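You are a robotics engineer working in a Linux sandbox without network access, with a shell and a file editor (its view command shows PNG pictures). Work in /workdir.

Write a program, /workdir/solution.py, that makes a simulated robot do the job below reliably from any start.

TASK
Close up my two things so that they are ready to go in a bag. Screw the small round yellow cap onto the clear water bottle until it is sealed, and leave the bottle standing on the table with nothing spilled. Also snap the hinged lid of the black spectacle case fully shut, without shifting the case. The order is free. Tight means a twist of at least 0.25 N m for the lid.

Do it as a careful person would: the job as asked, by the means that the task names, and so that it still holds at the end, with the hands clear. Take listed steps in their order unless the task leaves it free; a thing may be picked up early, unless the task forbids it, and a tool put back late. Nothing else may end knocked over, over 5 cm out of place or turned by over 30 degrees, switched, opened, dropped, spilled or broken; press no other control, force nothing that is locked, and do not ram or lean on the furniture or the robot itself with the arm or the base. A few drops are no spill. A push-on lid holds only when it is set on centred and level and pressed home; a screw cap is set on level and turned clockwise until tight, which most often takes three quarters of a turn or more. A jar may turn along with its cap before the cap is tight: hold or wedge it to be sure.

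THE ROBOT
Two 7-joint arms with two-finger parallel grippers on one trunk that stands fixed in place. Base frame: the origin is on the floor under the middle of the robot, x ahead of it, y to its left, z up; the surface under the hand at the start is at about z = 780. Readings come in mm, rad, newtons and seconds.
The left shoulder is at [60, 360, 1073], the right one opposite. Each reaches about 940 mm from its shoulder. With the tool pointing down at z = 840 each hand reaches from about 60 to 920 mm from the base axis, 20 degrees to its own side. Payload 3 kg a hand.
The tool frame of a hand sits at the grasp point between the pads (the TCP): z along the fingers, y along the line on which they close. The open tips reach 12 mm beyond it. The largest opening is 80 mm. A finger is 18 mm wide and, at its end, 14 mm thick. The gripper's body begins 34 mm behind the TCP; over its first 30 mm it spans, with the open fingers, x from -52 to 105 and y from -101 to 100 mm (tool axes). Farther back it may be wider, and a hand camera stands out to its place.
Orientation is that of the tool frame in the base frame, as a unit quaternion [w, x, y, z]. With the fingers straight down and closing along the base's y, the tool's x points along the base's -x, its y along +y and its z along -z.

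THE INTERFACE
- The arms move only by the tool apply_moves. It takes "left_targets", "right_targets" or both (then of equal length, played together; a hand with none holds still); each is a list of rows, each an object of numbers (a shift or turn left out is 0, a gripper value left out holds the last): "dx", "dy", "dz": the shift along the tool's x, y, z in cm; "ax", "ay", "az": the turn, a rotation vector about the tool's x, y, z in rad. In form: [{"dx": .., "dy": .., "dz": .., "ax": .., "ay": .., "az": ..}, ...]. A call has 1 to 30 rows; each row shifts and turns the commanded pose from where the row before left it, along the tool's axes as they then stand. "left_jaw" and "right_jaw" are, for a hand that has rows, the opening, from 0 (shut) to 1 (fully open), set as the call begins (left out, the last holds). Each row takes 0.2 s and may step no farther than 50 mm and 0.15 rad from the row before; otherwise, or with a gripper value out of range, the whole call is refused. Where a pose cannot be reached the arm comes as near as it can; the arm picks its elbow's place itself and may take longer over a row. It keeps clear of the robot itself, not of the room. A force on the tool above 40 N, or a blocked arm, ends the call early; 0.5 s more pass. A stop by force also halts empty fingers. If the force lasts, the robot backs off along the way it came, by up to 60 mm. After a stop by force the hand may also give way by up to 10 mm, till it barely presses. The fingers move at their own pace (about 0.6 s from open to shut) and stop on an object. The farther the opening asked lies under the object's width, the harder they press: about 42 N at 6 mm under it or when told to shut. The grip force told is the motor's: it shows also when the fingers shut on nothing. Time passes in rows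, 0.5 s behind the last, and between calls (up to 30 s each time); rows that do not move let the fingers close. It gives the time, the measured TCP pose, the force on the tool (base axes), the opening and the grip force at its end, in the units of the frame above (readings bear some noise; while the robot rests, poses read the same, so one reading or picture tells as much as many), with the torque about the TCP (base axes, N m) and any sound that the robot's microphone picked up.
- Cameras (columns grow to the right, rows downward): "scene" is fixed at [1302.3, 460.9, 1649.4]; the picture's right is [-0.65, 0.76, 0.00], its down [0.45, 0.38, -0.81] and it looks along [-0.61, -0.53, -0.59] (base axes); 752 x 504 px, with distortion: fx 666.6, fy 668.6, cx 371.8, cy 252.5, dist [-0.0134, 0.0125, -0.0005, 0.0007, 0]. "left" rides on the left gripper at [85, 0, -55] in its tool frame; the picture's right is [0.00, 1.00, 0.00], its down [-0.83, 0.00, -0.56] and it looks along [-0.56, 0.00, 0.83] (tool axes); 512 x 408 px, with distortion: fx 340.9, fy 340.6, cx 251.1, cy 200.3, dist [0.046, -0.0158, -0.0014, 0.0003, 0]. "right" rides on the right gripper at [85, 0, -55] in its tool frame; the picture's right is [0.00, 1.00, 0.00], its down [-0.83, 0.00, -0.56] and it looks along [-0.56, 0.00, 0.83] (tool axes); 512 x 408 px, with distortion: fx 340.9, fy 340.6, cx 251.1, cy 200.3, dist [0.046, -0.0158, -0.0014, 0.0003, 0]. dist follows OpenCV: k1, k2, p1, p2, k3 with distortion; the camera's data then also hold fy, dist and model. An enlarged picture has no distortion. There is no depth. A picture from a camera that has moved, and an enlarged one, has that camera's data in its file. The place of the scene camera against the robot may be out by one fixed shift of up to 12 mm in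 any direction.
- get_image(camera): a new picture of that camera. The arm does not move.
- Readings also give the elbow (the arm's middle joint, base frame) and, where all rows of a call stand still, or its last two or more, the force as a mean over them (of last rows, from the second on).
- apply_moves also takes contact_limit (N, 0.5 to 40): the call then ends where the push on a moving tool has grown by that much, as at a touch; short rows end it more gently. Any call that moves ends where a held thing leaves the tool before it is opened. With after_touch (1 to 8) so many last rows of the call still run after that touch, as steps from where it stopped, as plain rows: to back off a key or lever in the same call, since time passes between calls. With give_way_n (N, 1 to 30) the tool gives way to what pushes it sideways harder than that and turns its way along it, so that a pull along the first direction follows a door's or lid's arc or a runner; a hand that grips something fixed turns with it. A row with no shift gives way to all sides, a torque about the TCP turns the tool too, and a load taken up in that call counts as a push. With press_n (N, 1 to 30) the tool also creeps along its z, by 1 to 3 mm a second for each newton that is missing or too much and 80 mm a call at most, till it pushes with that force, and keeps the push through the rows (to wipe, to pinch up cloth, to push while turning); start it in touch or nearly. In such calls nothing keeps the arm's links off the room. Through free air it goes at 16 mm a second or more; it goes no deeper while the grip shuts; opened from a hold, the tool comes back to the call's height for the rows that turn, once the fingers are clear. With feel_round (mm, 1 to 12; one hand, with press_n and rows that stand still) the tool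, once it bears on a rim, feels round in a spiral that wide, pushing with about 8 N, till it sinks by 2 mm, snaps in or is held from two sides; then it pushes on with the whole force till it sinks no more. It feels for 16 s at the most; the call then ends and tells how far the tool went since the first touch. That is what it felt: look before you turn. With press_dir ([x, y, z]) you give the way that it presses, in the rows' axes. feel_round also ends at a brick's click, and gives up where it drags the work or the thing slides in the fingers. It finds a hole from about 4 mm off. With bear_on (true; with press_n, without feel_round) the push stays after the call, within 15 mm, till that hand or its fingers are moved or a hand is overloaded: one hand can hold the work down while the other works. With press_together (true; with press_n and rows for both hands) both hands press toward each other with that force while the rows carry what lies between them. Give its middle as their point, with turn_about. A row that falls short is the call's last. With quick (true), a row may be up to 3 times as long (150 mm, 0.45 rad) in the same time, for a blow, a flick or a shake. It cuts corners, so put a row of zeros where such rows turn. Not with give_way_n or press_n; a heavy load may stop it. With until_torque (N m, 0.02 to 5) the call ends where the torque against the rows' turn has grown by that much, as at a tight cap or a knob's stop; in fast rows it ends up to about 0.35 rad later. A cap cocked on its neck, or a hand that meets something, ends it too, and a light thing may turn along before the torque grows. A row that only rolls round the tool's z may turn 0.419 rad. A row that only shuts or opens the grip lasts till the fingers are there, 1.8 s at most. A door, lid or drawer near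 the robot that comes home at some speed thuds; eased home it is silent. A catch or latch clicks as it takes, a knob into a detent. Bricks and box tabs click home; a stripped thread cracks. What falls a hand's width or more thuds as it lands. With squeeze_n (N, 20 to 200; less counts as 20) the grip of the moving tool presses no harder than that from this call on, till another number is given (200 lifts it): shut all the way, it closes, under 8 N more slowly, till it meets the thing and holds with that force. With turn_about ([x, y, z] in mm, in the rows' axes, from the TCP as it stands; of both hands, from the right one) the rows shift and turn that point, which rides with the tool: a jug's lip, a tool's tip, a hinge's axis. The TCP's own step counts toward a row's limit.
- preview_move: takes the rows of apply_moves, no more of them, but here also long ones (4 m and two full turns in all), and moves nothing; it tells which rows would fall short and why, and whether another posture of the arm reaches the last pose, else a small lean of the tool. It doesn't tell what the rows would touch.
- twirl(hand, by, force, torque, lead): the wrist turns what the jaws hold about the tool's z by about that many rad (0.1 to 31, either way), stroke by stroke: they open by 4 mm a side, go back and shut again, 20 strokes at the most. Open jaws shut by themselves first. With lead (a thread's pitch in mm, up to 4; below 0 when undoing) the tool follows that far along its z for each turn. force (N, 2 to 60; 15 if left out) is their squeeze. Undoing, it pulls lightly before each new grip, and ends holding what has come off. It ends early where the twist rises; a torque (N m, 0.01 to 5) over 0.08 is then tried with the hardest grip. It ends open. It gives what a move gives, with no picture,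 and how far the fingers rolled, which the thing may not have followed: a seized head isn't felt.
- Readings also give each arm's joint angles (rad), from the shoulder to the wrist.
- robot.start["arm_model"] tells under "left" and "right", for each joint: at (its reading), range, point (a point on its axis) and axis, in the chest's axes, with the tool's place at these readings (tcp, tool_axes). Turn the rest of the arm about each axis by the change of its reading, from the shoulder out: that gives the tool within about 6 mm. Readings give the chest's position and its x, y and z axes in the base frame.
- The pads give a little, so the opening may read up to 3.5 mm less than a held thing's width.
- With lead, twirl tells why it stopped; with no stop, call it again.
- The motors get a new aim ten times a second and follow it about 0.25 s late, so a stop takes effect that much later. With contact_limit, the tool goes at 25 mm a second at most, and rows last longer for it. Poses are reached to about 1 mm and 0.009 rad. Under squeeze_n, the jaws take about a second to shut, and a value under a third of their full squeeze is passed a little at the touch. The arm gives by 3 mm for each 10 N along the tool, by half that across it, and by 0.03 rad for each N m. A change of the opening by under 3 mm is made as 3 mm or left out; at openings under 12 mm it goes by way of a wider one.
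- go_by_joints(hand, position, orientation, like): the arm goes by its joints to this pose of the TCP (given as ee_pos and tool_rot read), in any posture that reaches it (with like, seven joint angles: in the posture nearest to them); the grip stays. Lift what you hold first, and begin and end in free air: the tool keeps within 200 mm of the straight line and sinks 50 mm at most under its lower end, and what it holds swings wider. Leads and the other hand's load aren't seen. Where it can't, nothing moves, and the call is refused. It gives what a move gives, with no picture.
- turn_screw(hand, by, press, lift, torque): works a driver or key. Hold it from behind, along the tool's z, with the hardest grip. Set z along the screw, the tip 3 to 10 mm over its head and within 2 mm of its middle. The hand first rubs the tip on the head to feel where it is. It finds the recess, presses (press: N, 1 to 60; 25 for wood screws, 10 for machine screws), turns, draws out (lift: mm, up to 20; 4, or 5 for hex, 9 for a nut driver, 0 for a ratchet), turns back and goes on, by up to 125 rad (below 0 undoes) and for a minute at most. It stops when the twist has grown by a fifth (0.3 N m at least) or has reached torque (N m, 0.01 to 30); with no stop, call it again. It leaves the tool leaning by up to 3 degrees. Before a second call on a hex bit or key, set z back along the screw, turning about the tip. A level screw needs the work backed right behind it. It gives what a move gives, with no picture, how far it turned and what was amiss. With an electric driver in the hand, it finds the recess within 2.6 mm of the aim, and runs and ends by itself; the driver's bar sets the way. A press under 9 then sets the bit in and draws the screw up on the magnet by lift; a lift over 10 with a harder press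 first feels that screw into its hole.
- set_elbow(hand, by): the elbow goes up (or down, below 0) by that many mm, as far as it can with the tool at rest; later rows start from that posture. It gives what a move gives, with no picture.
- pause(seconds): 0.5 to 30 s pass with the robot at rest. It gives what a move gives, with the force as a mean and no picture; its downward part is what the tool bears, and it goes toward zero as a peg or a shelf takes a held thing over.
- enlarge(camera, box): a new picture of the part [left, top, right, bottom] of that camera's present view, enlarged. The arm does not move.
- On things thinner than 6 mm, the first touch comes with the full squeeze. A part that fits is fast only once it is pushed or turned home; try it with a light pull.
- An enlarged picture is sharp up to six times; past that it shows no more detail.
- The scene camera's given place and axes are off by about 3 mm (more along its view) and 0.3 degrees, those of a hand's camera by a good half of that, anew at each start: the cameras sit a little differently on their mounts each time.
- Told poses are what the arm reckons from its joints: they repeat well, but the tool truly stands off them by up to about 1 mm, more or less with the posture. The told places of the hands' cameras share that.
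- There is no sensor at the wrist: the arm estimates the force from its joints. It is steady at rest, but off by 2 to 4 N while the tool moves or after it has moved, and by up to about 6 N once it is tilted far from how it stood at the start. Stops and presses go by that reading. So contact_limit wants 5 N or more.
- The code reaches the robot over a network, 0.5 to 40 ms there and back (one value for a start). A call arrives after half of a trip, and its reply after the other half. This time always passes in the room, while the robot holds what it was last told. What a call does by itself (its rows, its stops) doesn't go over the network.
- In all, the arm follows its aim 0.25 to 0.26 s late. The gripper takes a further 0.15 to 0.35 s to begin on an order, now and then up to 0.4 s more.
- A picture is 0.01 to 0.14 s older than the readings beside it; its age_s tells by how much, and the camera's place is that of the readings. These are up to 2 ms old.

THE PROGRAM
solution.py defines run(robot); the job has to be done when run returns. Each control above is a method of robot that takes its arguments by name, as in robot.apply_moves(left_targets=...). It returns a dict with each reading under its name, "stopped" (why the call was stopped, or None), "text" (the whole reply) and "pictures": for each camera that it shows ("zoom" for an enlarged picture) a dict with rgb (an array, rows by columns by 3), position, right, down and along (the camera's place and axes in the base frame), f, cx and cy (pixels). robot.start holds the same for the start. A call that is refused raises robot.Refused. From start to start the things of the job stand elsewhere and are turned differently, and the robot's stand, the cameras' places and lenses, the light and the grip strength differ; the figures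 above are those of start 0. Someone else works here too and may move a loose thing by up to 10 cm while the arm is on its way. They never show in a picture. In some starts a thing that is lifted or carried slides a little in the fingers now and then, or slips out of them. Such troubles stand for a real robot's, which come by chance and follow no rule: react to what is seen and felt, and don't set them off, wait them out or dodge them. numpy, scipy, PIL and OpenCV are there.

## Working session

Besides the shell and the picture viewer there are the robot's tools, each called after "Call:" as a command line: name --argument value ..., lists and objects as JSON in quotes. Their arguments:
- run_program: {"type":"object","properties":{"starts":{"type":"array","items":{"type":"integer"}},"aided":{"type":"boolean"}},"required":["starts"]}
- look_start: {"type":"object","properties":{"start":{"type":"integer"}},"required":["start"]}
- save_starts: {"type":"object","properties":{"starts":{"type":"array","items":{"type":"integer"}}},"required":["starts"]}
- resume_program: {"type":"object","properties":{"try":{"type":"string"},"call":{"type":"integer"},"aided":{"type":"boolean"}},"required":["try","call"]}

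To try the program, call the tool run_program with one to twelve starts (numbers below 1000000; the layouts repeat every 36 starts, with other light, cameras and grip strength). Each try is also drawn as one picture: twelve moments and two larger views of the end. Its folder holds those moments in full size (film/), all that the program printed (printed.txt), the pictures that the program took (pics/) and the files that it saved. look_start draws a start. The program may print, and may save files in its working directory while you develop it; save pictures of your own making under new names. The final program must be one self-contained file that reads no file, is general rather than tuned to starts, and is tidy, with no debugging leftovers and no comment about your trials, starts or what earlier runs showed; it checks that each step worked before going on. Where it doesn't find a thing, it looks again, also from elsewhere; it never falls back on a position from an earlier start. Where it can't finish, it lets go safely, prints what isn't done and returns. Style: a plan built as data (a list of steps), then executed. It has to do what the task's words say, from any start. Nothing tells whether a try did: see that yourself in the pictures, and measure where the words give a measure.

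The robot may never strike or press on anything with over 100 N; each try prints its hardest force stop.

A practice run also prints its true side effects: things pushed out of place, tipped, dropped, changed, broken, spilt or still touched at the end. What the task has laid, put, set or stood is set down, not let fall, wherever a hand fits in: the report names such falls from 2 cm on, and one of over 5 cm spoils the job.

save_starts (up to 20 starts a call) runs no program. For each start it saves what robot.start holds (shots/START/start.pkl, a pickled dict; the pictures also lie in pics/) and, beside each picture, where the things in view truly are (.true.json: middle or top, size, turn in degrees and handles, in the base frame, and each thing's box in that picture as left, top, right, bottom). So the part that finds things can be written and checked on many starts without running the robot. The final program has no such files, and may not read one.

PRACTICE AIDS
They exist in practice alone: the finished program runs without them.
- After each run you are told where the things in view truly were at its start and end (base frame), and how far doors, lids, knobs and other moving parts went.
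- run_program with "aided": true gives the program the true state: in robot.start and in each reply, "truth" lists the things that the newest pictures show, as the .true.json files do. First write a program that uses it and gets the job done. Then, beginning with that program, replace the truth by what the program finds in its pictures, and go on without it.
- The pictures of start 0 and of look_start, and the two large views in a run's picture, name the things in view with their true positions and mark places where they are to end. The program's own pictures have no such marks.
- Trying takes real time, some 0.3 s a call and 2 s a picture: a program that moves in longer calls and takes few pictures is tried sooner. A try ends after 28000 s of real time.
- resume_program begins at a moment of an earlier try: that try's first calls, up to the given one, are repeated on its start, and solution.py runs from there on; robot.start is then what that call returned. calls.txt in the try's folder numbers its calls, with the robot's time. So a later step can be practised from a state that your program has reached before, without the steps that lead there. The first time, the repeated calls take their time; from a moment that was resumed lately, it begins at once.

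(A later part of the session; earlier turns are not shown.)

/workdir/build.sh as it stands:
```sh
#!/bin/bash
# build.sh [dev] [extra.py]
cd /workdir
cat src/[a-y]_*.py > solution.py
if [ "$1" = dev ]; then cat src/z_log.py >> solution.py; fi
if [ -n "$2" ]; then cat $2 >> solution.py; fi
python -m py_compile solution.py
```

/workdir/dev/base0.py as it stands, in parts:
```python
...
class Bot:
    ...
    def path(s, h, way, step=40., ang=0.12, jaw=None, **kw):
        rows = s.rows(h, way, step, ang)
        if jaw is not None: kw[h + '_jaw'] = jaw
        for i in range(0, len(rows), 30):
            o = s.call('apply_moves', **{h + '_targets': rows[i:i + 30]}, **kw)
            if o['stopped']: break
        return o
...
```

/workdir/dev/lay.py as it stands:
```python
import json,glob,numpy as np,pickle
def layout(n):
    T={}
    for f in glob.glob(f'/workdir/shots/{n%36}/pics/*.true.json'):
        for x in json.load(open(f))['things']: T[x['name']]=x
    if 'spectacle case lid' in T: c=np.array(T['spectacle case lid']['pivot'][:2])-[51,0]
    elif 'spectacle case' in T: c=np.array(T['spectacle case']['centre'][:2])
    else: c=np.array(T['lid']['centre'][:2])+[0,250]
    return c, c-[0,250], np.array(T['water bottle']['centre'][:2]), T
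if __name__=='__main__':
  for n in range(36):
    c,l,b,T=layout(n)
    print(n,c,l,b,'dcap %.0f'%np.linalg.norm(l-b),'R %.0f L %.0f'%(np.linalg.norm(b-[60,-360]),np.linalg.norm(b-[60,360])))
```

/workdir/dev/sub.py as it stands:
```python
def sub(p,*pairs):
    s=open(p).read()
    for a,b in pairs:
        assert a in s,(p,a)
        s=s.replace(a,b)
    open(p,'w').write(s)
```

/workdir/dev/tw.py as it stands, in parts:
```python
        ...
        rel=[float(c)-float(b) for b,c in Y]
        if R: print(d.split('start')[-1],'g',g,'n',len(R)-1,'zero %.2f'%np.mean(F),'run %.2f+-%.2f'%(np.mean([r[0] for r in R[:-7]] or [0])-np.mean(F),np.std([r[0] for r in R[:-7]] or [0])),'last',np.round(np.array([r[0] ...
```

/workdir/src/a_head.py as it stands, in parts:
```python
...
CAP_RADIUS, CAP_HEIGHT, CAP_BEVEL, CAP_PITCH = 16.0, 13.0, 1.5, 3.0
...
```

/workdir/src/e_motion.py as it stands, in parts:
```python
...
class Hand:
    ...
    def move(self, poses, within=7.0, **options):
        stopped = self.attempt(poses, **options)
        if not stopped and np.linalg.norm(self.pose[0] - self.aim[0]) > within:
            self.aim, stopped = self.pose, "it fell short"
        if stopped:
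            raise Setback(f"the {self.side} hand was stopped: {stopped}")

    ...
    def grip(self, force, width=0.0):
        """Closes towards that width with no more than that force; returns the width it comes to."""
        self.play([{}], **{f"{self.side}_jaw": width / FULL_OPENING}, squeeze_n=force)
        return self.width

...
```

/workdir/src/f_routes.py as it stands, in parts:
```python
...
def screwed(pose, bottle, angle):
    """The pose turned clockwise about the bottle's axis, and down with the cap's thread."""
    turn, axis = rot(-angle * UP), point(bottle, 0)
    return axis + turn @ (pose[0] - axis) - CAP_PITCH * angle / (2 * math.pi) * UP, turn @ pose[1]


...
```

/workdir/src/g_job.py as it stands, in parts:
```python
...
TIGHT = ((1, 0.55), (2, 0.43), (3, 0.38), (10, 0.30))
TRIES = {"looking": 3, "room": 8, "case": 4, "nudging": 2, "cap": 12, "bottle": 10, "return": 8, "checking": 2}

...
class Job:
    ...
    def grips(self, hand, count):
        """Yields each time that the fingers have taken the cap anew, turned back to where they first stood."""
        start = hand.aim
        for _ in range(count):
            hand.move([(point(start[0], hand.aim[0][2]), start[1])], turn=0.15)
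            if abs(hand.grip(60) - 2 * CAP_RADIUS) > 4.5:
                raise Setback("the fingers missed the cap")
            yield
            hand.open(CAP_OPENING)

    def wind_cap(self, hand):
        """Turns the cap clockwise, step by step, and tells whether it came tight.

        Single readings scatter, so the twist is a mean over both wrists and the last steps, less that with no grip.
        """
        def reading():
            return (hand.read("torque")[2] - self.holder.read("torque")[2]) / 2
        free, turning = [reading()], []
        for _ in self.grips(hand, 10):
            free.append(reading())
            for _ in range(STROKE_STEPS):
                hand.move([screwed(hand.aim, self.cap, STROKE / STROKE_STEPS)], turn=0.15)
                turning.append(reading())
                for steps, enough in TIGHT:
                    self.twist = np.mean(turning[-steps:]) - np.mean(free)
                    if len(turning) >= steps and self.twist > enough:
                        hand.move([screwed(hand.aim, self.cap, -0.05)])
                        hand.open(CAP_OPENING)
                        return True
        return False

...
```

View /workdir/runs/072_start2018/film.png

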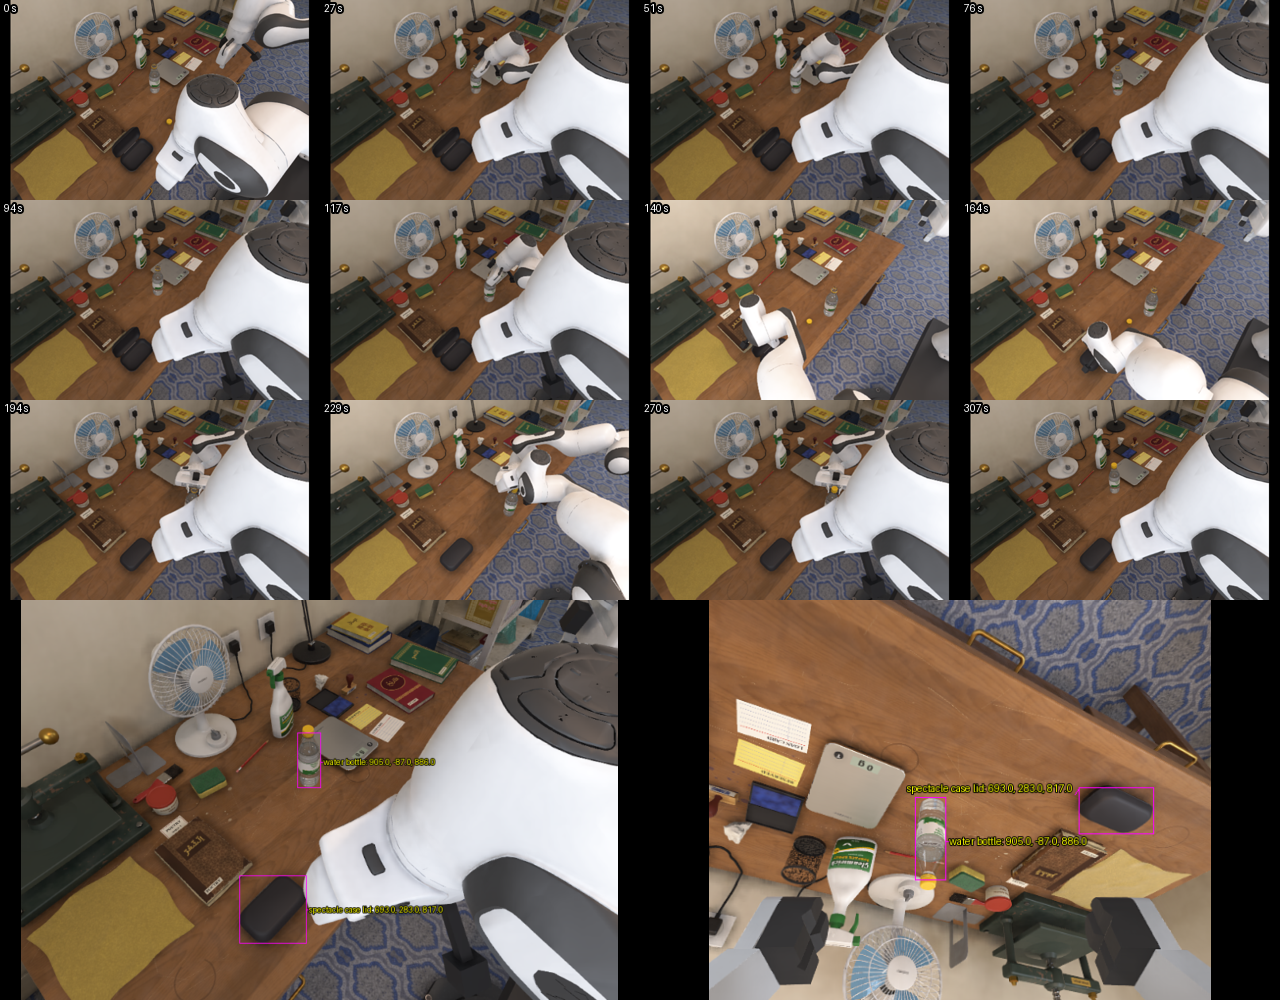

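```bash
cd /workdir && python - <<'E'
import sys; sys.path.insert(0,'dev')
from sub import sub
sub('src/g_job.py',("""                        hand.move([screwed(hand.aim, self.cap, -0.05)])
""",""))
E
sed -i "s/R\[-7:-1\]/R[-6:]/; s/len(R)-1/len(R)/; s/'after %.2f'%(R\[-1\]\[0\]-np.mean(F)),//" dev/tw.py; ./build.sh dev
```

```text
(no output)
```

Call:
run_program --starts '[2024,2025,2027,2029,2030,2031]'

```text
start 2024: the program ran to its end; ended at 222 s after 228 calls; force stops 0; side effects: none; picture: runs/073_start2024/film.png
truly, at the start (base frame, mm): water bottle middle [942.0, 115.0, 886.0], turned -141.0 degrees; spectacle case lid middle [815.0, 258.0, 848.0], turned to 100.0 degrees (shut 0.0, open 100.0)
truly, at the end (base frame, mm): water bottle middle [937.0, 115.0, 886.0], turned -141.0 degrees; spectacle case lid middle [742.0, 259.0, 817.0], turned to -0.0 degrees (shut 0.0, open 100.0)
truly, parts that move: spectacle case lid turns from 0 (shut) to 100 (open) degrees: 100 at the start, -0 to 100 on the way, -0 at the end; poetry book cover turns from 0 (shut) to 180 (open) degrees: -0 at the start, -0 to -0 on the way, -0 at the end; spray bottle trigger turns from 0 (shut) to 20 (open) degrees: -0 at the start, -0 to -0 on the way, -0 at the end; desk fan vanes turns from 0 (shut) to 180 (open) degrees: -0 at the start, -0 to -0 on the way, -0 at the end; desk fan speed dial turns from 0 (shut) to 120 (open) degrees: 0 at the start, 0 to 0 on the way, 0 at the end; middle table drawer slides from 0 (shut) to 330 (open) mm: 0 at the start, 0 to 0 on the way, 0 at the end; left table drawer slides from 0 (shut) to 330 (open) mm: 0 at the start, 0 to 0 on the way, 0 at the end; kitchen scale tare button slides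 from 0 (shut) to 2 (open) mm: -0 at the start, -0 to -0 on the way, -0 at the end
Done: the case is snapped shut, and the cap is tight at 0.50 N m.

start 2025: the program ran to its end; ended at 176 s after 142 calls; force stops 0; side effects: none; picture: runs/073_start2025/film.png
truly, at the start (base frame, mm): water bottle middle [616.0, 81.0, 886.0], turned -115.0 degrees; spectacle case lid middle [765.0, 266.0, 848.0], turned to 100.0 degrees (shut 0.0, open 100.0); spectacle case middle [690.0, 266.0, 790.0], turned -90.0 degrees; lid middle [690.0, 16.0, 786.0], turned -90.0 degrees
truly, at the end (base frame, mm): water bottle middle [616.0, 80.0, 886.0], turned -108.0 degrees; spectacle case lid middle [692.0, 267.0, 817.0], turned to -0.0 degrees (shut 0.0, open 100.0); lid middle [616.0, 80.0, 990.0], turned -5.0 degrees
truly, parts that move: spectacle case lid turns from 0 (shut) to 100 (open) degrees: 100 at the start, -0 to 100 on the way, -0 at the end; poetry book cover turns from 0 (shut) to 180 (open) degrees: -0 at the start, -0 to -0 on the way, -0 at the end; left table drawer slides from 0 (shut) to 330 (open) mm: 0 at the start, 0 to 0 on the way, 0 at the end; middle table drawer slides from 0 (shut) to 330 (open) mm: 0 at the start, 0 to 0 on the way, 0 at the end; kitchen scale tare button slides from 0 (shut) to 2 (open) mm: -0 at the start, -0 to -0 on the way, -0 at the end
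Done: the case is snapped shut, and the cap is tight at 0.77 N m.

start 2027: the program ran to its end; ended at 164 s after 144 calls; force stops 0; side effects: none; picture: runs/073_start2027/film.png
truly, at the start (base frame, mm): water bottle middle [708.0, 29.0, 886.0], turned 140.0 degrees; spectacle case lid middle [780.0, 200.0, 848.0], turned to 100.0 degrees (shut 0.0, open 100.0); spectacle case middle [705.0, 200.0, 790.0], turned -90.0 degrees
truly, at the end (base frame, mm): water bottle middle [707.0, 27.0, 886.0], turned 130.0 degrees; spectacle case lid middle [708.0, 200.0, 817.0], turned to -0.0 degrees (shut 0.0, open 100.0)
truly, parts that move: spectacle case lid turns from 0 (shut) to 100 (open) degrees: 100 at the start, -0 to 100 on the way, -0 at the end; poetry book cover turns from 0 (shut) to 180 (open) degrees: -0 at the start, -0 to -0 on the way, -0 at the end; left table drawer slides from 0 (shut) to 330 (open) mm: 0 at the start, 0 to 0 on the way, 0 at the end; middle table drawer slides from 0 (shut) to 330 (open) mm: 0 at the start, 0 to 0 on the way, 0 at the end; kitchen scale tare button slides from 0 (shut) to 2 (open) mm: -0 at the start, -0 to -0 on the way, -0 at the end
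Done: the case is snapped shut, and the cap is tight at 0.67 N m.

start 2029: the program ran to its end; ended at 223 s after 219 calls; force stops 0; side effects: none; picture: runs/073_start2029/film.png
truly, at the start (base frame, mm): water bottle middle [905.0, 9.0, 886.0], turned 25.0 degrees; spectacle case lid middle [857.0, 200.0, 848.0], turned to 100.0 degrees (shut 0.0, open 100.0)
truly, at the end (base frame, mm): water bottle middle [899.0, 9.0, 886.0], turned 18.0 degrees; spectacle case lid middle [785.0, 201.0, 817.0], turned to -0.0 degrees (shut 0.0, open 100.0)
truly, parts that move: spectacle case lid turns from 0 (shut) to 100 (open) degrees: 100 at the start, -0 to 100 on the way, -0 at the end; spray bottle trigger turns from 0 (shut) to 20 (open) degrees: -0 at the start, -0 to -0 on the way, -0 at the end; kitchen scale tare button slides from 0 (shut) to 2 (open) mm: -0 at the start, -0 to -0 on the way, -0 at the end; middle table drawer slides from 0 (shut) to 330 (open) mm: 0 at the start, 0 to 0 on the way, 0 at the end; poetry book cover turns from 0 (shut) to 180 (open) degrees: -0 at the start, -0 to -0 on the way, -0 at the end; desk fan vanes turns from 0 (shut) to 180 (open) degrees: -0 at the start, -0 to -0 on the way, -0 at the end; desk fan speed dial turns from 0 (shut) to 120 (open) degrees: 0 at the start, 0 to 0 on the way, 0 at the end; left table drawer slides from 0 (shut) to 330 (open) mm: 0 at the start, 0 to 0 on the way, 0 at the end
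Done: the case is snapped shut, and the cap is tight at 0.44 N m.

start 2030: the program ran to its end; ended at 221 s after 219 calls; force stops 0; side effects: none; picture: runs/073_start2030/film.png
truly, at the start (base frame, mm): water bottle middle [848.0, 118.0, 886.0], turned -170.0 degrees; spectacle case lid middle [765.0, 151.0, 848.0], turned to 100.0 degrees (shut 0.0, open 100.0); lid middle [690.0, -99.0, 786.0], turned -90.0 degrees
truly, at the end (base frame, mm): water bottle middle [847.0, 117.0, 886.0], turned -170.0 degrees; spectacle case lid middle [690.0, 151.0, 817.0], turned to -0.0 degrees (shut 0.0, open 100.0)
truly, parts that move: spectacle case lid turns from 0 (shut) to 100 (open) degrees: 100 at the start, -0 to 100 on the way, -0 at the end; poetry book cover turns from 0 (shut) to 180 (open) degrees: -0 at the start, -0 to -0 on the way, -0 at the end; left table drawer slides from 0 (shut) to 330 (open) mm: 0 at the start, 0 to 0 on the way, 0 at the end; spray bottle trigger turns from 0 (shut) to 20 (open) degrees: -0 at the start, -0 to -0 on the way, -0 at the end; middle table drawer slides from 0 (shut) to 330 (open) mm: 0 at the start, 0 to 0 on the way, 0 at the end; desk fan speed dial turns from 0 (shut) to 120 (open) degrees: 0 at the start, 0 to 0 on the way, 0 at the end; kitchen scale tare button slides from 0 (shut) to 2 (open) mm: -0 at the start, -0 to -0 on the way, -0 at the end
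Done: the case is snapped shut, and the cap is tight at 0.38 N m.

start 2031: the program ran to its end; ended at 215 s after 204 calls; force stops 0; side effects: none; picture: runs/073_start2031/film.png
truly, at the start (base frame, mm): water bottle middle [839.0, -18.0, 886.0], turned 101.0 degrees; spectacle case lid middle [765.0, 100.0, 848.0], turned to 100.0 degrees (shut 0.0, open 100.0); lid middle [690.0, -150.0, 786.0], turned -90.0 degrees
truly, at the end (base frame, mm): water bottle middle [840.0, -19.0, 886.0], turned 103.0 degrees; spectacle case lid middle [692.0, 100.0, 817.0], turned to -0.0 degrees (shut 0.0, open 100.0)
truly, parts that move: spectacle case lid turns from 0 (shut) to 100 (open) degrees: 100 at the start, -0 to 100 on the way, -0 at the end; middle table drawer slides from 0 (shut) to 330 (open) mm: 0 at the start, 0 to 0 on the way, 0 at the end; poetry book cover turns from 0 (shut) to 180 (open) degrees: -0 at the start, -0 to -0 on the way, -0 at the end; spray bottle trigger turns from 0 (shut) to 20 (open) degrees: -0 at the start, -0 to -0 on the way, -0 at the end; kitchen scale tare button slides from 0 (shut) to 2 (open) mm: -0 at the start, -0 to -0 on the way, -0 at the end; left table drawer slides from 0 (shut) to 330 (open) mm: 0 at the start, 0 to 0 on the way, 0 at the end
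Done: the case is snapped shut, and the cap is tight at 0.46 N m.
```

```bash
cd /workdir && python dev/sm.py 073 | cut -c1-400; python dev/tw.py 073
```

```text
2024 L8 carry-l snap :click lh30.2/19.2 lh30.1/23.6 z992.6 z992.9 twTrue z989.9 carry-l
2025 L9 snap :click lh31.7/17.3 lh30.7/39.6 feel z991.7 z991.4 twTrue z988.4
2027 L11 snap :click lh30.4/19.3 lh30.2/38.2 feel z992.7 z991.5 twTrue z988.5
2029 L13 carry-l snap :click lh31.4/20.4 lh31.2/38.3 z992.6 z992.9 twTrue z990.0 carry-l
2030 L14 carry-l snap :click lh30.8/18.2 lh30.0/21.1 z992.9 z993.3 twTrue z990.3 carry-l
2031 L15 carry-r snap :click lh30.4/18.1 lh30.4/26.0 z992.9 z993.6 twTrue z990.1 carry-r
2024 g 23.6 n 33 zero -0.03 run 0.08+-0.06 last [0.16, 0.05, 0.13, 0.33, 0.48, 0.52] Fmax 5 []
2025 g 44.2 n 34 zero -0.15 run 0.04+-0.07 last [0.0, 0.18, 0.24, 0.42, 0.39, 0.79] Fmax 4 []
2027 g 38.9 n 35 zero 0.07 run 0.01+-0.04 last [0.06, 0.15, 0.27, 0.34, 0.47, 0.67] Fmax 3 []
2029 g 40.5 n 34 zero -0.21 run 0.08+-0.05 last [0.08, 0.09, 0.16, 0.21, 0.47, 0.44] Fmax 4 []
2030 g 22.7 n 37 zero 0.05 run -0.01+-0.07 last [0.26, 0.26, 0.28, 0.39, 0.45, 0.37] Fmax 5 []
2031 g 26.2 n 33 zero -0.20 run -0.04+-0.05 last [0.02, 0.11, 0.21, 0.38, 0.41, 0.48] Fmax 4 []
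```

Call:
run_program --starts '[2032,2033,2035,2036,2037,2038,2039,2040]'

```text
start 2032: the program ran to its end; ended at 164 s after 147 calls; force stops 0; side effects: none; picture: runs/074_start2032/film.png
truly, at the start (base frame, mm): water bottle middle [621.0, 82.0, 886.0], turned -86.0 degrees; spectacle case lid middle [765.0, 223.0, 848.0], turned to 100.0 degrees (shut 0.0, open 100.0)
truly, at the end (base frame, mm): water bottle middle [621.0, 81.0, 886.0], turned -107.0 degrees; spectacle case lid middle [694.0, 223.0, 817.0], turned to -0.0 degrees (shut 0.0, open 100.0); lid middle [621.0, 81.0, 990.0], turned -23.0 degrees
truly, parts that move: spectacle case lid turns from 0 (shut) to 100 (open) degrees: 100 at the start, -0 to 100 on the way, -0 at the end; poetry book cover turns from 0 (shut) to 180 (open) degrees: -0 at the start, -0 to -0 on the way, -0 at the end; left table drawer slides from 0 (shut) to 330 (open) mm: 0 at the start, 0 to 0 on the way, 0 at the end; middle table drawer slides from 0 (shut) to 330 (open) mm: 0 at the start, 0 to 0 on the way, 0 at the end; kitchen scale tare button slides from 0 (shut) to 2 (open) mm: -0 at the start, -0 to -0 on the way, -0 at the end
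Done: the case is snapped shut, and the cap is tight at 0.46 N m.

start 2033: the program ran to its end; ended at 223 s after 232 calls; force stops 0; side effects: none; picture: runs/074_start2033/film.png
truly, at the start (base frame, mm): water bottle middle [943.0, 171.0, 886.0], turned -48.0 degrees; spectacle case lid middle [865.0, 220.0, 848.0], turned to 100.0 degrees (shut 0.0, open 100.0)
truly, at the end (base frame, mm): water bottle middle [946.0, 169.0, 886.0], turned -48.0 degrees; spectacle case lid middle [793.0, 220.0, 817.0], turned to -0.0 degrees (shut 0.0, open 100.0)
truly, parts that move: spectacle case lid turns from 0 (shut) to 100 (open) degrees: 100 at the start, -0 to 100 on the way, -0 at the end; poetry book cover turns from 0 (shut) to 180 (open) degrees: -0 at the start, -0 to -0 on the way, -0 at the end; left table drawer slides from 0 (shut) to 330 (open) mm: 0 at the start, 0 to 0 on the way, 0 at the end; spray bottle trigger turns from 0 (shut) to 20 (open) degrees: -0 at the start, -0 to -0 on the way, -0 at the end; middle table drawer slides from 0 (shut) to 330 (open) mm: 0 at the start, 0 to 0 on the way, 0 at the end; kitchen scale tare button slides from 0 (shut) to 2 (open) mm: -0 at the start, -0 to -0 on the way, -0 at the end
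Done: the case is snapped shut, and the cap is tight at 0.58 N m.

start 2035: the program ran to its end; ended at 263 s after 253 calls; force stops 0; side effects: none; picture: runs/074_start2035/film.png
truly, at the start (base frame, mm): water bottle middle [885.0, 117.0, 886.0], turned 126.0 degrees; spectacle case lid middle [765.0, 87.0, 848.0], turned to 100.0 degrees (shut 0.0, open 100.0)
truly, at the end (base frame, mm): water bottle middle [885.0, 116.0, 886.0], turned 104.0 degrees; spectacle case lid middle [693.0, 87.0, 817.0], turned to -0.0 degrees (shut 0.0, open 100.0)
truly, parts that move: spectacle case lid turns from 0 (shut) to 100 (open) degrees: 100 at the start, -0 to 100 on the way, -0 at the end; poetry book cover turns from 0 (shut) to 180 (open) degrees: -0 at the start, -0 to -0 on the way, -0 at the end; spray bottle trigger turns from 0 (shut) to 20 (open) degrees: -0 at the start, -0 to -0 on the way, -0 at the end; desk fan vanes turns from 0 (shut) to 180 (open) degrees: -0 at the start, -0 to -0 on the way, -0 at the end; desk fan speed dial turns from 0 (shut) to 120 (open) degrees: 0 at the start, 0 to 0 on the way, 0 at the end; middle table drawer slides from 0 (shut) to 330 (open) mm: 0 at the start, 0 to 0 on the way, 0 at the end; kitchen scale tare button slides from 0 (shut) to 2 (open) mm: -0 at the start, -0 to -0 on the way, -0 at the end; left table drawer slides from 0 (shut) to 330 (open) mm: 0 at the start, 0 to 0 on the way, 0 at the end
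Could not make room to work: the bottle slid in the fingers.
Done: the case is snapped shut, and the cap is tight at 0.49 N m.

start 2036: the program ran to its end; ended at 224 s after 210 calls; force stops 0; side effects: none; picture: runs/074_start2036/film.png
truly, at the start (base frame, mm): water bottle middle [626.0, 56.0, 886.0], turned -4.0 degrees; spectacle case lid middle [765.0, 314.0, 848.0], turned to 100.0 degrees (shut 0.0, open 100.0); spectacle case middle [690.0, 314.0, 790.0], turned -90.0 degrees
truly, at the end (base frame, mm): water bottle middle [625.0, 55.0, 886.0], turned -21.0 degrees; spectacle case lid middle [692.0, 314.0, 817.0], turned to -0.0 degrees (shut 0.0, open 100.0); lid middle [625.0, 55.0, 990.0], turned -11.0 degrees
truly, parts that move: spectacle case lid turns from 0 (shut) to 100 (open) degrees: 100 at the start, -0 to 100 on the way, -0 at the end; middle table drawer slides from 0 (shut) to 330 (open) mm: 0 at the start, 0 to 0 on the way, 0 at the end; poetry book cover turns from 0 (shut) to 180 (open) degrees: -0 at the start, -0 to -0 on the way, -0 at the end; kitchen scale tare button slides from 0 (shut) to 2 (open) mm: -0 at the start, -0 to -0 on the way, -0 at the end; left table drawer slides from 0 (shut) to 330 (open) mm: 0 at the start, 0 to 0 on the way, 0 at the end
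Done: the case is snapped shut, and the cap is tight at 0.48 N m.

start 2037: the program ran to its end; ended at 182 s after 152 calls; force stops 0; side effects: none; picture: runs/074_start2037/film.png
truly, at the start (base frame, mm): water bottle middle [705.0, -121.0, 886.0], turned -77.0 degrees; spectacle case lid middle [815.0, 245.0, 848.0], turned to 100.0 degrees (shut 0.0, open 100.0); spectacle case middle [740.0, 245.0, 790.0], turned -90.0 degrees
truly, at the end (base frame, mm): water bottle middle [703.0, -123.0, 886.0], turned -93.0 degrees; spectacle case lid middle [742.0, 245.0, 817.0], turned to -0.0 degrees (shut 0.0, open 100.0); lid middle [703.0, -123.0, 990.0], turned -27.0 degrees
truly, parts that move: spectacle case lid turns from 0 (shut) to 100 (open) degrees: 100 at the start, -0 to 100 on the way, -0 at the end; poetry book cover turns from 0 (shut) to 180 (open) degrees: -0 at the start, -0 to -0 on the way, -0 at the end; left table drawer slides from 0 (shut) to 330 (open) mm: 0 at the start, 0 to 0 on the way, 0 at the end; middle table drawer slides from 0 (shut) to 330 (open) mm: 0 at the start, 0 to 0 on the way, 0 at the end; kitchen scale tare button slides from 0 (shut) to 2 (open) mm: -0 at the start, -0 to -0 on the way, -0 at the end
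Done: the case is snapped shut, and the cap is tight at 0.74 N m.

start 2038: the program ran to its end; ended at 223 s after 220 calls; force stops 0; side effects: none; picture: runs/074_start2038/film.png
truly, at the start (base frame, mm): water bottle middle [795.0, 17.0, 886.0], turned 84.0 degrees; spectacle case lid middle [765.0, 247.0, 848.0], turned to 100.0 degrees (shut 0.0, open 100.0); spectacle case middle [690.0, 247.0, 790.0], turned -90.0 degrees
truly, at the end (base frame, mm): water bottle middle [798.0, 14.0, 886.0], turned 71.0 degrees; spectacle case lid middle [691.0, 247.0, 817.0], turned to -0.0 degrees (shut 0.0, open 100.0)
truly, parts that move: spectacle case lid turns from 0 (shut) to 100 (open) degrees: 100 at the start, -0 to 100 on the way, -0 at the end; spray bottle trigger turns from 0 (shut) to 20 (open) degrees: -0 at the start, -0 to -0 on the way, -0 at the end; poetry book cover turns from 0 (shut) to 180 (open) degrees: -0 at the start, -0 to -0 on the way, -0 at the end; middle table drawer slides from 0 (shut) to 330 (open) mm: 0 at the start, 0 to 0 on the way, 0 at the end; kitchen scale tare button slides from 0 (shut) to 2 (open) mm: -0 at the start, -0 to -0 on the way, -0 at the end; left table drawer slides from 0 (shut) to 330 (open) mm: 0 at the start, 0 to 0 on the way, 0 at the end
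Done: the case is snapped shut, and the cap is tight at 0.43 N m.

start 2039: the program ran to its end; ended at 182 s after 150 calls; force stops 0; side effects: none; picture: runs/074_start2039/film.png
truly, at the start (base frame, mm): water bottle middle [631.0, -152.0, 886.0], turned -8.0 degrees; spectacle case lid middle [815.0, 19.0, 848.0], turned to 100.0 degrees (shut 0.0, open 100.0); spectacle case middle [740.0, 19.0, 790.0], turned -90.0 degrees; lid middle [740.0, -231.0, 786.0], turned -90.0 degrees
truly, at the end (base frame, mm): water bottle middle [623.0, -154.0, 886.0], turned -33.0 degrees; spectacle case lid middle [740.0, 21.0, 817.0], turned to -0.0 degrees (shut 0.0, open 100.0); lid middle [623.0, -154.0, 990.0], turned -13.0 degrees
truly, parts that move: spectacle case lid turns from 0 (shut) to 100 (open) degrees: 100 at the start, -0 to 100 on the way, -0 at the end; poetry book cover turns from 0 (shut) to 180 (open) degrees: -0 at the start, -0 to -0 on the way, -0 at the end; middle table drawer slides from 0 (shut) to 330 (open) mm: 0 at the start, 0 to 0 on the way, 0 at the end; left table drawer slides from 0 (shut) to 330 (open) mm: 0 at the start, 0 to 0 on the way, 0 at the end; kitchen scale tare button slides from 0 (shut) to 2 (open) mm: -0 at the start, -0 to -0 on the way, -0 at the end
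Done: the case is snapped shut, and the cap is tight at 0.63 N m.

start 2040: the program ran to its end; ended at 168 s after 144 calls; force stops 0; side effects: none; picture: runs/074_start2040/film.png
truly, at the start (base frame, mm): water bottle middle [749.0, 25.0, 886.0], turned -171.0 degrees; spectacle case lid middle [765.0, 352.0, 848.0], turned to 100.0 degrees (shut 0.0, open 100.0)
truly, at the end (base frame, mm): water bottle middle [748.0, 25.0, 886.0], turned -170.0 degrees; spectacle case lid middle [695.0, 351.0, 817.0], turned to -0.0 degrees (shut 0.0, open 100.0)
truly, parts that move: spectacle case lid turns from 0 (shut) to 100 (open) degrees: 100 at the start, -0 to 100 on the way, -0 at the end; poetry book cover turns from 0 (shut) to 180 (open) degrees: -0 at the start, -0 to -0 on the way, -0 at the end; left table drawer slides from 0 (shut) to 330 (open) mm: 0 at the start, 0 to 0 on the way, 0 at the end; kitchen scale tare button slides from 0 (shut) to 2 (open) mm: -0 at the start, -0 to -0 on the way, -0 at the end; middle table drawer slides from 0 (shut) to 330 (open) mm: 0 at the start, 0 to 0 on the way, 0 at the end; spray bottle trigger turns from 0 (shut) to 20 (open) degrees: -0 at the start, -0 to -0 on the way, -0 at the end
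Done: the case is snapped shut, and the cap is tight at 0.57 N m.
```

```bash
cd /workdir; python dev/sm.py 074 | cut -c1-600; python dev/tw.py 074
```

```text
2032 L16 snap :click lh31.9/17.5 lh31.9/29.4 z992.4 z991.2 twTrue z988.4
2033 L17 carry-l snap :click lh30.5/20.5 lh30.5/32.5 feel z993.3 z993.4 twTrue z990.2 carry-l
2035 L19 carry-l [Could not make room to work: the bottle slid in the fingers.] carry-l snap :click lh30.4/16.4 lh30.4/34.1 feel z992.5 z992.3 twTrue z990.3 carry-l
2036 L20 carry-l snap :click rh31.1/18.1 rh31.1/29.3 z992.9 z993.1 twTrue z990.1 carry-l
2037 L21 snap :click rh31.4/18.2 rh31.1/33.8 feel z993.4 z993.5 twTrue z990.4
2038 L22 carry-l snap :click rh31.4/17.7 rh29.8/37.0 z991.6 z992.5 twTrue z989.4 carry-l
2039 L23 snap :click lh30.4/18.5 lh30.4/35.5 feel z993.4 z993.4 twTrue z990.2
2040 L24 snap :click rh30.7/21.2 rh30.4/41.0 feel z992.9 z992.8 twTrue z989.9
2032 g 29.7 n 36 zero -0.32 run 0.02+-0.08 last [0.35, 0.43, 0.18, 0.24, 0.38, 0.52] Fmax 4 []
2033 g 32.6 n 34 zero 0.07 run 0.00+-0.05 last [-0.05, 0.03, 0.26, 0.33, 0.51, 0.6] Fmax 3 []
2035 g 34.6 n 36 zero -0.03 run -0.01+-0.07 last [0.15, 0.29, 0.21, 0.22, 0.46, 0.54] Fmax 3 []
2036 g 30.5 n 36 zero -0.11 run -0.02+-0.04 last [0.08, 0.16, 0.23, 0.08, 0.45, 0.49] Fmax 3 []
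2037 g 35.1 n 37 zero -0.09 run 0.00+-0.05 last [0.2, 0.24, 0.36, 0.15, 0.44, 0.74] Fmax 5 []
2038 g 44.7 n 35 zero 0.16 run -0.02+-0.06 last [-0.08, 0.11, 0.24, 0.41, 0.46, 0.42] Fmax 5 []
2039 g 36.7 n 35 zero -0.05 run 0.03+-0.06 last [0.03, 0.1, 0.3, 0.32, 0.51, 0.64] Fmax 4 []
2040 g 41.4 n 34 zero -0.02 run 0.04+-0.04 last [0.08, 0.06, 0.18, 0.35, 0.44, 0.57] Fmax 2 []
```

Call:
run_program --starts '[2041,2042,2043,2044,2045,2046,2047,2048]'

```text
start 2041: the program ran to its end; ended at 232 s after 212 calls; force stops 0; side effects: none; picture: runs/075_start2041/film.png
truly, at the start (base frame, mm): water bottle middle [775.0, -43.0, 886.0], turned -86.0 degrees; spectacle case lid middle [765.0, 306.0, 848.0], turned to 100.0 degrees (shut 0.0, open 100.0); lid middle [690.0, 56.0, 786.0], turned -90.0 degrees; kitchen scale tare button middle [844.0, -275.0, 799.0], slid to -0.0 (shut 0.0, open 2.0)
truly, at the end (base frame, mm): water bottle middle [778.0, -42.0, 886.0], turned -111.0 degrees; spectacle case lid middle [691.0, 306.0, 817.0], turned to -0.0 degrees (shut 0.0, open 100.0)
truly, parts that move: spectacle case lid turns from 0 (shut) to 100 (open) degrees: 100 at the start, -0 to 100 on the way, -0 at the end; kitchen scale tare button slides from 0 (shut) to 2 (open) mm: -0 at the start, -0 to -0 on the way, -0 at the end; spray bottle trigger turns from 0 (shut) to 20 (open) degrees: -0 at the start, -0 to -0 on the way, -0 at the end; middle table drawer slides from 0 (shut) to 330 (open) mm: 0 at the start, 0 to 0 on the way, 0 at the end; poetry book cover turns from 0 (shut) to 180 (open) degrees: -0 at the start, -0 to -0 on the way, -0 at the end; left table drawer slides from 0 (shut) to 330 (open) mm: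 0 at the start, 0 to 0 on the way, 0 at the end
Done: the case is snapped shut, and the cap is tight at 0.49 N m.

start 2042: the program ran to its end; ended at 253 s after 236 calls; force stops 0; side effects: none; picture: runs/075_start2042/film.png
truly, at the start (base frame, mm): water bottle middle [811.0, 105.0, 886.0], turned -170.0 degrees; spectacle case lid middle [728.0, 150.0, 848.0], turned to 100.0 degrees (shut 0.0, open 100.0); spectacle case middle [653.0, 150.0, 790.0], turned -90.0 degrees; lid middle [653.0, -100.0, 786.0], turned -90.0 degrees
truly, at the end (base frame, mm): water bottle middle [813.0, 105.0, 886.0], turned -179.0 degrees; spectacle case lid middle [653.0, 151.0, 817.0], turned to -0.0 degrees (shut 0.0, open 100.0)
truly, parts that move: spectacle case lid turns from 0 (shut) to 100 (open) degrees: 100 at the start, -0 to 100 on the way, -0 at the end; poetry book cover turns from 0 (shut) to 180 (open) degrees: -0 at the start, -0 to -0 on the way, -0 at the end; spray bottle trigger turns from 0 (shut) to 20 (open) degrees: -0 at the start, -0 to -0 on the way, -0 at the end; middle table drawer slides from 0 (shut) to 330 (open) mm: 0 at the start, 0 to 0 on the way, 0 at the end; left table drawer slides from 0 (shut) to 330 (open) mm: 0 at the start, 0 to 0 on the way, 0 at the end; kitchen scale tare button slides from 0 (shut) to 2 (open) mm: -0 at the start, -0 to -0 on the way, -0 at the end
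Could not make room to work: the bottle slid in the fingers.
Done: the case is snapped shut, and the cap is tight at 0.78 N m.

start 2043: the program ran to its end; ended at 230 s after 218 calls; force stops 0; side effects: none; picture: runs/075_start2043/film.png
truly, at the start (base frame, mm): water bottle middle [848.0, -52.0, 886.0], turned -12.0 degrees; spectacle case lid middle [781.0, 200.0, 848.0], turned to 100.0 degrees (shut 0.0, open 100.0); lid middle [706.0, -50.0, 786.0], turned -90.0 degrees; kitchen scale tare button middle [894.0, -275.0, 799.0], slid to -0.0 (shut 0.0, open 2.0)
truly, at the end (base frame, mm): water bottle middle [848.0, -52.0, 886.0], turned -22.0 degrees; spectacle case lid middle [706.0, 200.0, 817.0], turned to -0.0 degrees (shut 0.0, open 100.0)
truly, parts that move: spectacle case lid turns from 0 (shut) to 100 (open) degrees: 100 at the start, -0 to 100 on the way, -0 at the end; kitchen scale tare button slides from 0 (shut) to 2 (open) mm: -0 at the start, -0 to -0 on the way, -0 at the end; spray bottle trigger turns from 0 (shut) to 20 (open) degrees: -0 at the start, -0 to -0 on the way, -0 at the end; middle table drawer slides from 0 (shut) to 330 (open) mm: 0 at the start, 0 to 0 on the way, 0 at the end; poetry book cover turns from 0 (shut) to 180 (open) degrees: -0 at the start, -0 to -0 on the way, -0 at the end; left table drawer slides from 0 (shut) to 330 (open) mm: 0 at the start, 0 to 0 on the way, 0 at the end
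Done: the case is snapped shut, and the cap is tight at 0.94 N m.

start 2044: the program ran to its end; ended at 163 s after 146 calls; force stops 0; side effects: none; picture: runs/075_start2044/film.png
truly, at the start (base frame, mm): water bottle middle [702.0, -6.0, 886.0], turned -136.0 degrees; spectacle case lid middle [853.0, 150.0, 848.0], turned to 100.0 degrees (shut 0.0, open 100.0); lid middle [778.0, -100.0, 786.0], turned -90.0 degrees
truly, at the end (base frame, mm): water bottle middle [703.0, -7.0, 886.0], turned -137.0 degrees; spectacle case lid middle [779.0, 151.0, 817.0], turned to -0.0 degrees (shut 0.0, open 100.0)
truly, parts that move: spectacle case lid turns from 0 (shut) to 100 (open) degrees: 100 at the start, -0 to 100 on the way, -0 at the end; poetry book cover turns from 0 (shut) to 180 (open) degrees: -0 at the start, -0 to -0 on the way, -0 at the end; left table drawer slides from 0 (shut) to 330 (open) mm: 0 at the start, 0 to 0 on the way, 0 at the end; middle table drawer slides from 0 (shut) to 330 (open) mm: 0 at the start, 0 to 0 on the way, 0 at the end; kitchen scale tare button slides from 0 (shut) to 2 (open) mm: -0 at the start, -0 to -0 on the way, -0 at the end; spray bottle trigger turns from 0 (shut) to 20 (open) degrees: -0 at the start, -0 to -0 on the way, -0 at the end
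Done: the case is snapped shut, and the cap is tight at 0.45 N m.

start 2045: the program ran to its end; ended at 208 s after 213 calls; force stops 0; side effects: none; picture: runs/075_start2045/film.png
truly, at the start (base frame, mm): water bottle middle [865.0, -19.0, 886.0], turned -30.0 degrees; spectacle case lid middle [615.0, 135.0, 848.0], turned to 100.0 degrees (shut 0.0, open 100.0); spray bottle trigger middle [967.0, -66.0, 1005.0], turned to -0.0 degrees (shut 0.0, open 20.0); kitchen scale tare button middle [694.0, -225.0, 799.0], slid to -0.0 (shut 0.0, open 2.0); kitchen scale middle [780.0, -170.0, 789.0], turned -90.0 degrees; lid middle [540.0, -115.0, 786.0], turned -90.0 degrees; index card middle [705.0, -350.0, 780.0], turned -85.0 degrees; spray bottle middle [980.0, -100.0, 915.0], turned -70.0 degrees; index card middle [805.0, -345.0, 780.0], turned -93.0 degrees; ink pad middle [905.0, -315.0, 786.0], turned -90.0 degrees
truly, at the end (base frame, mm): water bottle middle [863.0, -21.0, 886.0], turned -34.0 degrees; spectacle case lid middle [541.0, 135.0, 817.0], turned to -0.0 degrees (shut 0.0, open 100.0)
truly, parts that move: spectacle case lid turns from 0 (shut) to 100 (open) degrees: 100 at the start, -0 to 100 on the way, -0 at the end; spray bottle trigger turns from 0 (shut) to 20 (open) degrees: -0 at the start, -0 to -0 on the way, -0 at the end; kitchen scale tare button slides from 0 (shut) to 2 (open) mm: -0 at the start, -0 to -0 on the way, -0 at the end; desk fan vanes turns from 0 (shut) to 180 (open) degrees: -0 at the start, -0 to -0 on the way, -0 at the end; desk fan speed dial turns from 0 (shut) to 120 (open) degrees: 0 at the start, 0 to 0 on the way, 0 at the end; ink pad lid turns from 0 (shut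) to 180 (open) degrees: 180 at the start, 180 to 180 on the way, 180 at the end; middle table drawer slides from 0 (shut) to 330 (open) mm: 0 at the start, 0 to 0 on the way, 0 at the end; poetry book cover turns from 0 (shut) to 180 (open) degrees: -0 at the start, -0 to -0 on the way, -0 at the end
Done: the case is snapped shut, and the cap is tight at 0.47 N m.

start 2046: the program ran to its end; ended at 203 s after 202 calls; force stops 0; side effects: none; picture: runs/075_start2046/film.png
truly, at the start (base frame, mm): water bottle middle [813.0, -21.0, 886.0], turned -81.0 degrees; spectacle case lid middle [674.0, 200.0, 848.0], turned to 100.0 degrees (shut 0.0, open 100.0); spectacle case middle [599.0, 200.0, 790.0], turned -90.0 degrees; lid middle [599.0, -50.0, 786.0], turned -90.0 degrees; kitchen scale tare button middle [844.0, -275.0, 799.0], slid to -0.0 (shut 0.0, open 2.0)
truly, at the end (base frame, mm): water bottle middle [814.0, -20.0, 886.0], turned -92.0 degrees; spectacle case lid middle [602.0, 200.0, 817.0], turned to -0.0 degrees (shut 0.0, open 100.0)
truly, parts that move: spectacle case lid turns from 0 (shut) to 100 (open) degrees: 100 at the start, -0 to 100 on the way, -0 at the end; kitchen scale tare button slides from 0 (shut) to 2 (open) mm: -0 at the start, -0 to -0 on the way, -0 at the end; spray bottle trigger turns from 0 (shut) to 20 (open) degrees: -0 at the start, -0 to -0 on the way, -0 at the end; middle table drawer slides from 0 (shut) to 330 (open) mm: 0 at the start, 0 to 0 on the way, 0 at the end; poetry book cover turns from 0 (shut) to 180 (open) degrees: -0 at the start, -0 to -0 on the way, -0 at the end; left table drawer slides from 0 (shut) to 330 (open) mm: 0 at the start, 0 to 0 on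 the way, 0 at the end
Done: the case is snapped shut, and the cap is tight at 0.45 N m.

start 2047: the program ran to its end; ended at 232 s after 229 calls; force stops 0; side effects: none; picture: runs/075_start2047/film.png
truly, at the start (base frame, mm): water bottle middle [841.0, -160.0, 886.0], turned -180.0 degrees; spectacle case lid middle [815.0, 185.0, 848.0], turned to 100.0 degrees (shut 0.0, open 100.0)
truly, at the end (base frame, mm): water bottle middle [841.0, -162.0, 886.0], turned 167.0 degrees; spectacle case lid middle [743.0, 185.0, 817.0], turned to -0.0 degrees (shut 0.0, open 100.0)
truly, parts that move: spectacle case lid turns from 0 (shut) to 100 (open) degrees: 100 at the start, -0 to 100 on the way, -0 at the end; kitchen scale tare button slides from 0 (shut) to 2 (open) mm: -0 at the start, -0 to -0 on the way, -0 at the end; spray bottle trigger turns from 0 (shut) to 20 (open) degrees: -0 at the start, -0 to -0 on the way, -0 at the end; middle table drawer slides from 0 (shut) to 330 (open) mm: 0 at the start, 0 to 0 on the way, 0 at the end; poetry book cover turns from 0 (shut) to 180 (open) degrees: -0 at the start, -0 to -0 on the way, -0 at the end; left table drawer slides from 0 (shut) to 330 (open) mm: 0 at the start, 0 to 0 on the way, 0 at the end
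Done: the case is snapped shut, and the cap is tight at 0.66 N m.

start 2048: the program ran to its end; ended at 213 s after 213 calls; force stops 0; side effects: none; picture: runs/075_start2048/film.png
truly, at the start (base frame, mm): water bottle middle [880.0, -14.0, 886.0], turned 166.0 degrees; spectacle case lid middle [765.0, 31.0, 848.0], turned to 100.0 degrees (shut 0.0, open 100.0); lid middle [690.0, -219.0, 786.0], turned -90.0 degrees; spectacle case middle [690.0, 31.0, 790.0], turned -90.0 degrees; poetry book cover middle [930.0, 317.0, 811.0], turned to -0.0 degrees (shut 0.0, open 180.0)
truly, at the end (base frame, mm): water bottle middle [882.0, -16.0, 886.0], turned 164.0 degrees; spectacle case lid middle [693.0, 30.0, 817.0], turned to -0.0 degrees (shut 0.0, open 100.0)
truly, parts that move: spectacle case lid turns from 0 (shut) to 100 (open) degrees: 100 at the start, -0 to 100 on the way, -0 at the end; poetry book cover turns from 0 (shut) to 180 (open) degrees: -0 at the start, -0 to -0 on the way, -0 at the end; spray bottle trigger turns from 0 (shut) to 20 (open) degrees: -0 at the start, -0 to -0 on the way, -0 at the end; kitchen scale tare button slides from 0 (shut) to 2 (open) mm: -0 at the start, -0 to -0 on the way, -0 at the end; desk fan vanes turns from 0 (shut) to 180 (open) degrees: -0 at the start, -0 to -0 on the way, -0 at the end; middle table drawer slides from 0 (shut) to 330 (open) mm: 0 at the start, 0 to 0 on the way, 0 at the end; desk fan speed dial turns from 0 (shut) to 120 (open) degrees: 0 at the start, 0 to 0 on the way, 0 at the end; left table drawer slides from 0 (shut) to 330 (open) mm: 0 at the start, 0 to 0 on the way, 0 at the end
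Done: the case is snapped shut, and the cap is tight at 0.62 N m.
```

```bash
cd /workdir; python dev/sm.py 075 | cut -c1-600; python dev/tw.py 075
```

```text
2041 L25 carry-r snap :click rh31.3/17.0 rh30.9/40.8 feel z992.7 z993.2 twTrue z990.3 carry-l
2042 L26 carry-l [Could not make room to work: the bottle slid in the fingers.] carry-l snap :click lh31.1/17.7 lh30.7/41.9 feel z992.5 z993.1 twTrue z989.9 carry-r
2043 L27 carry-r snap :click lh30.8/17.6 lh30.4/43.0 z992.5 z993.1 twTrue z990.1 carry-l
2044 L28 snap :click lh31.0/16.7 lh31.0/26.2 z992.1 z991.8 twTrue z989.0
2045 L29 carry-r snap :click lh29.9/20.1 lh29.9/19.1 z992.2 z992.8 twTrue z989.4 carry-l
2046 L30 carry-r snap :click rh31.4/17.5 rh31.4/28.0 feel z992.7 z992.9 twTrue z989.7 carry-r
2047 L31 carry-r snap :click lh31.5/16.8 lh31.2/41.3 feel z992.2 z991.2 twTrue z988.4 carry-r
2048 L32 carry-r snap :click lh30.0/18.8 lh30.0/29.8 z992.8 z992.2 twTrue z989.9 carry-r
2041 g 43.0 n 37 zero 0.06 run 0.03+-0.04 last [0.41, 0.46, 0.27, 0.04, 0.46, 0.54] Fmax 4 []
2042 g 43.0 n 35 zero 0.01 run -0.01+-0.05 last [-0.02, 0.19, 0.25, 0.32, 0.47, 0.79] Fmax 6 []
2043 g 43.9 n 34 zero 0.01 run 0.07+-0.05 last [0.02, 0.08, 0.25, 0.33, 0.48, 0.94] Fmax 6 []
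2044 g 27.1 n 33 zero 0.10 run 0.02+-0.06 last [0.08, 0.04, 0.12, 0.25, 0.41, 0.49] Fmax 4 []
2045 g 23.6 n 34 zero 0.06 run -0.06+-0.06 last [0.05, 0.1, 0.2, 0.31, 0.43, 0.52] Fmax 5 []
2046 g 29.2 n 35 zero -0.04 run 0.00+-0.05 last [0.11, 0.07, 0.14, 0.31, 0.47, 0.41] Fmax 4 []
2047 g 42.8 n 35 zero 0.16 run 0.00+-0.05 last [0.04, 0.23, 0.32, 0.23, 0.41, 0.66] Fmax 3 []
2048 g 30.3 n 34 zero 0.03 run -0.00+-0.04 last [-0.05, -0.06, 0.05, 0.22, 0.42, 0.62] Fmax 4 []
```

```bash
cd /workdir && python - <<'E'
import sys; sys.path.insert(0,'dev')
from sub import sub
sub('src/g_job.py',("""            if abs(hand.grip(60) - 2 * CAP_RADIUS) > 4.5:
""","""            if abs(hand.grip(TURNING_GRIP) - 2 * CAP_RADIUS) > 4.5:
"""),("""TRIES = {""","""TURNING_GRIP = 30                           # N: the fingers slip on the cap before its thread is overloaded
TRIES = {"""))
E
./build.sh dev
```

```text
(no output)
```

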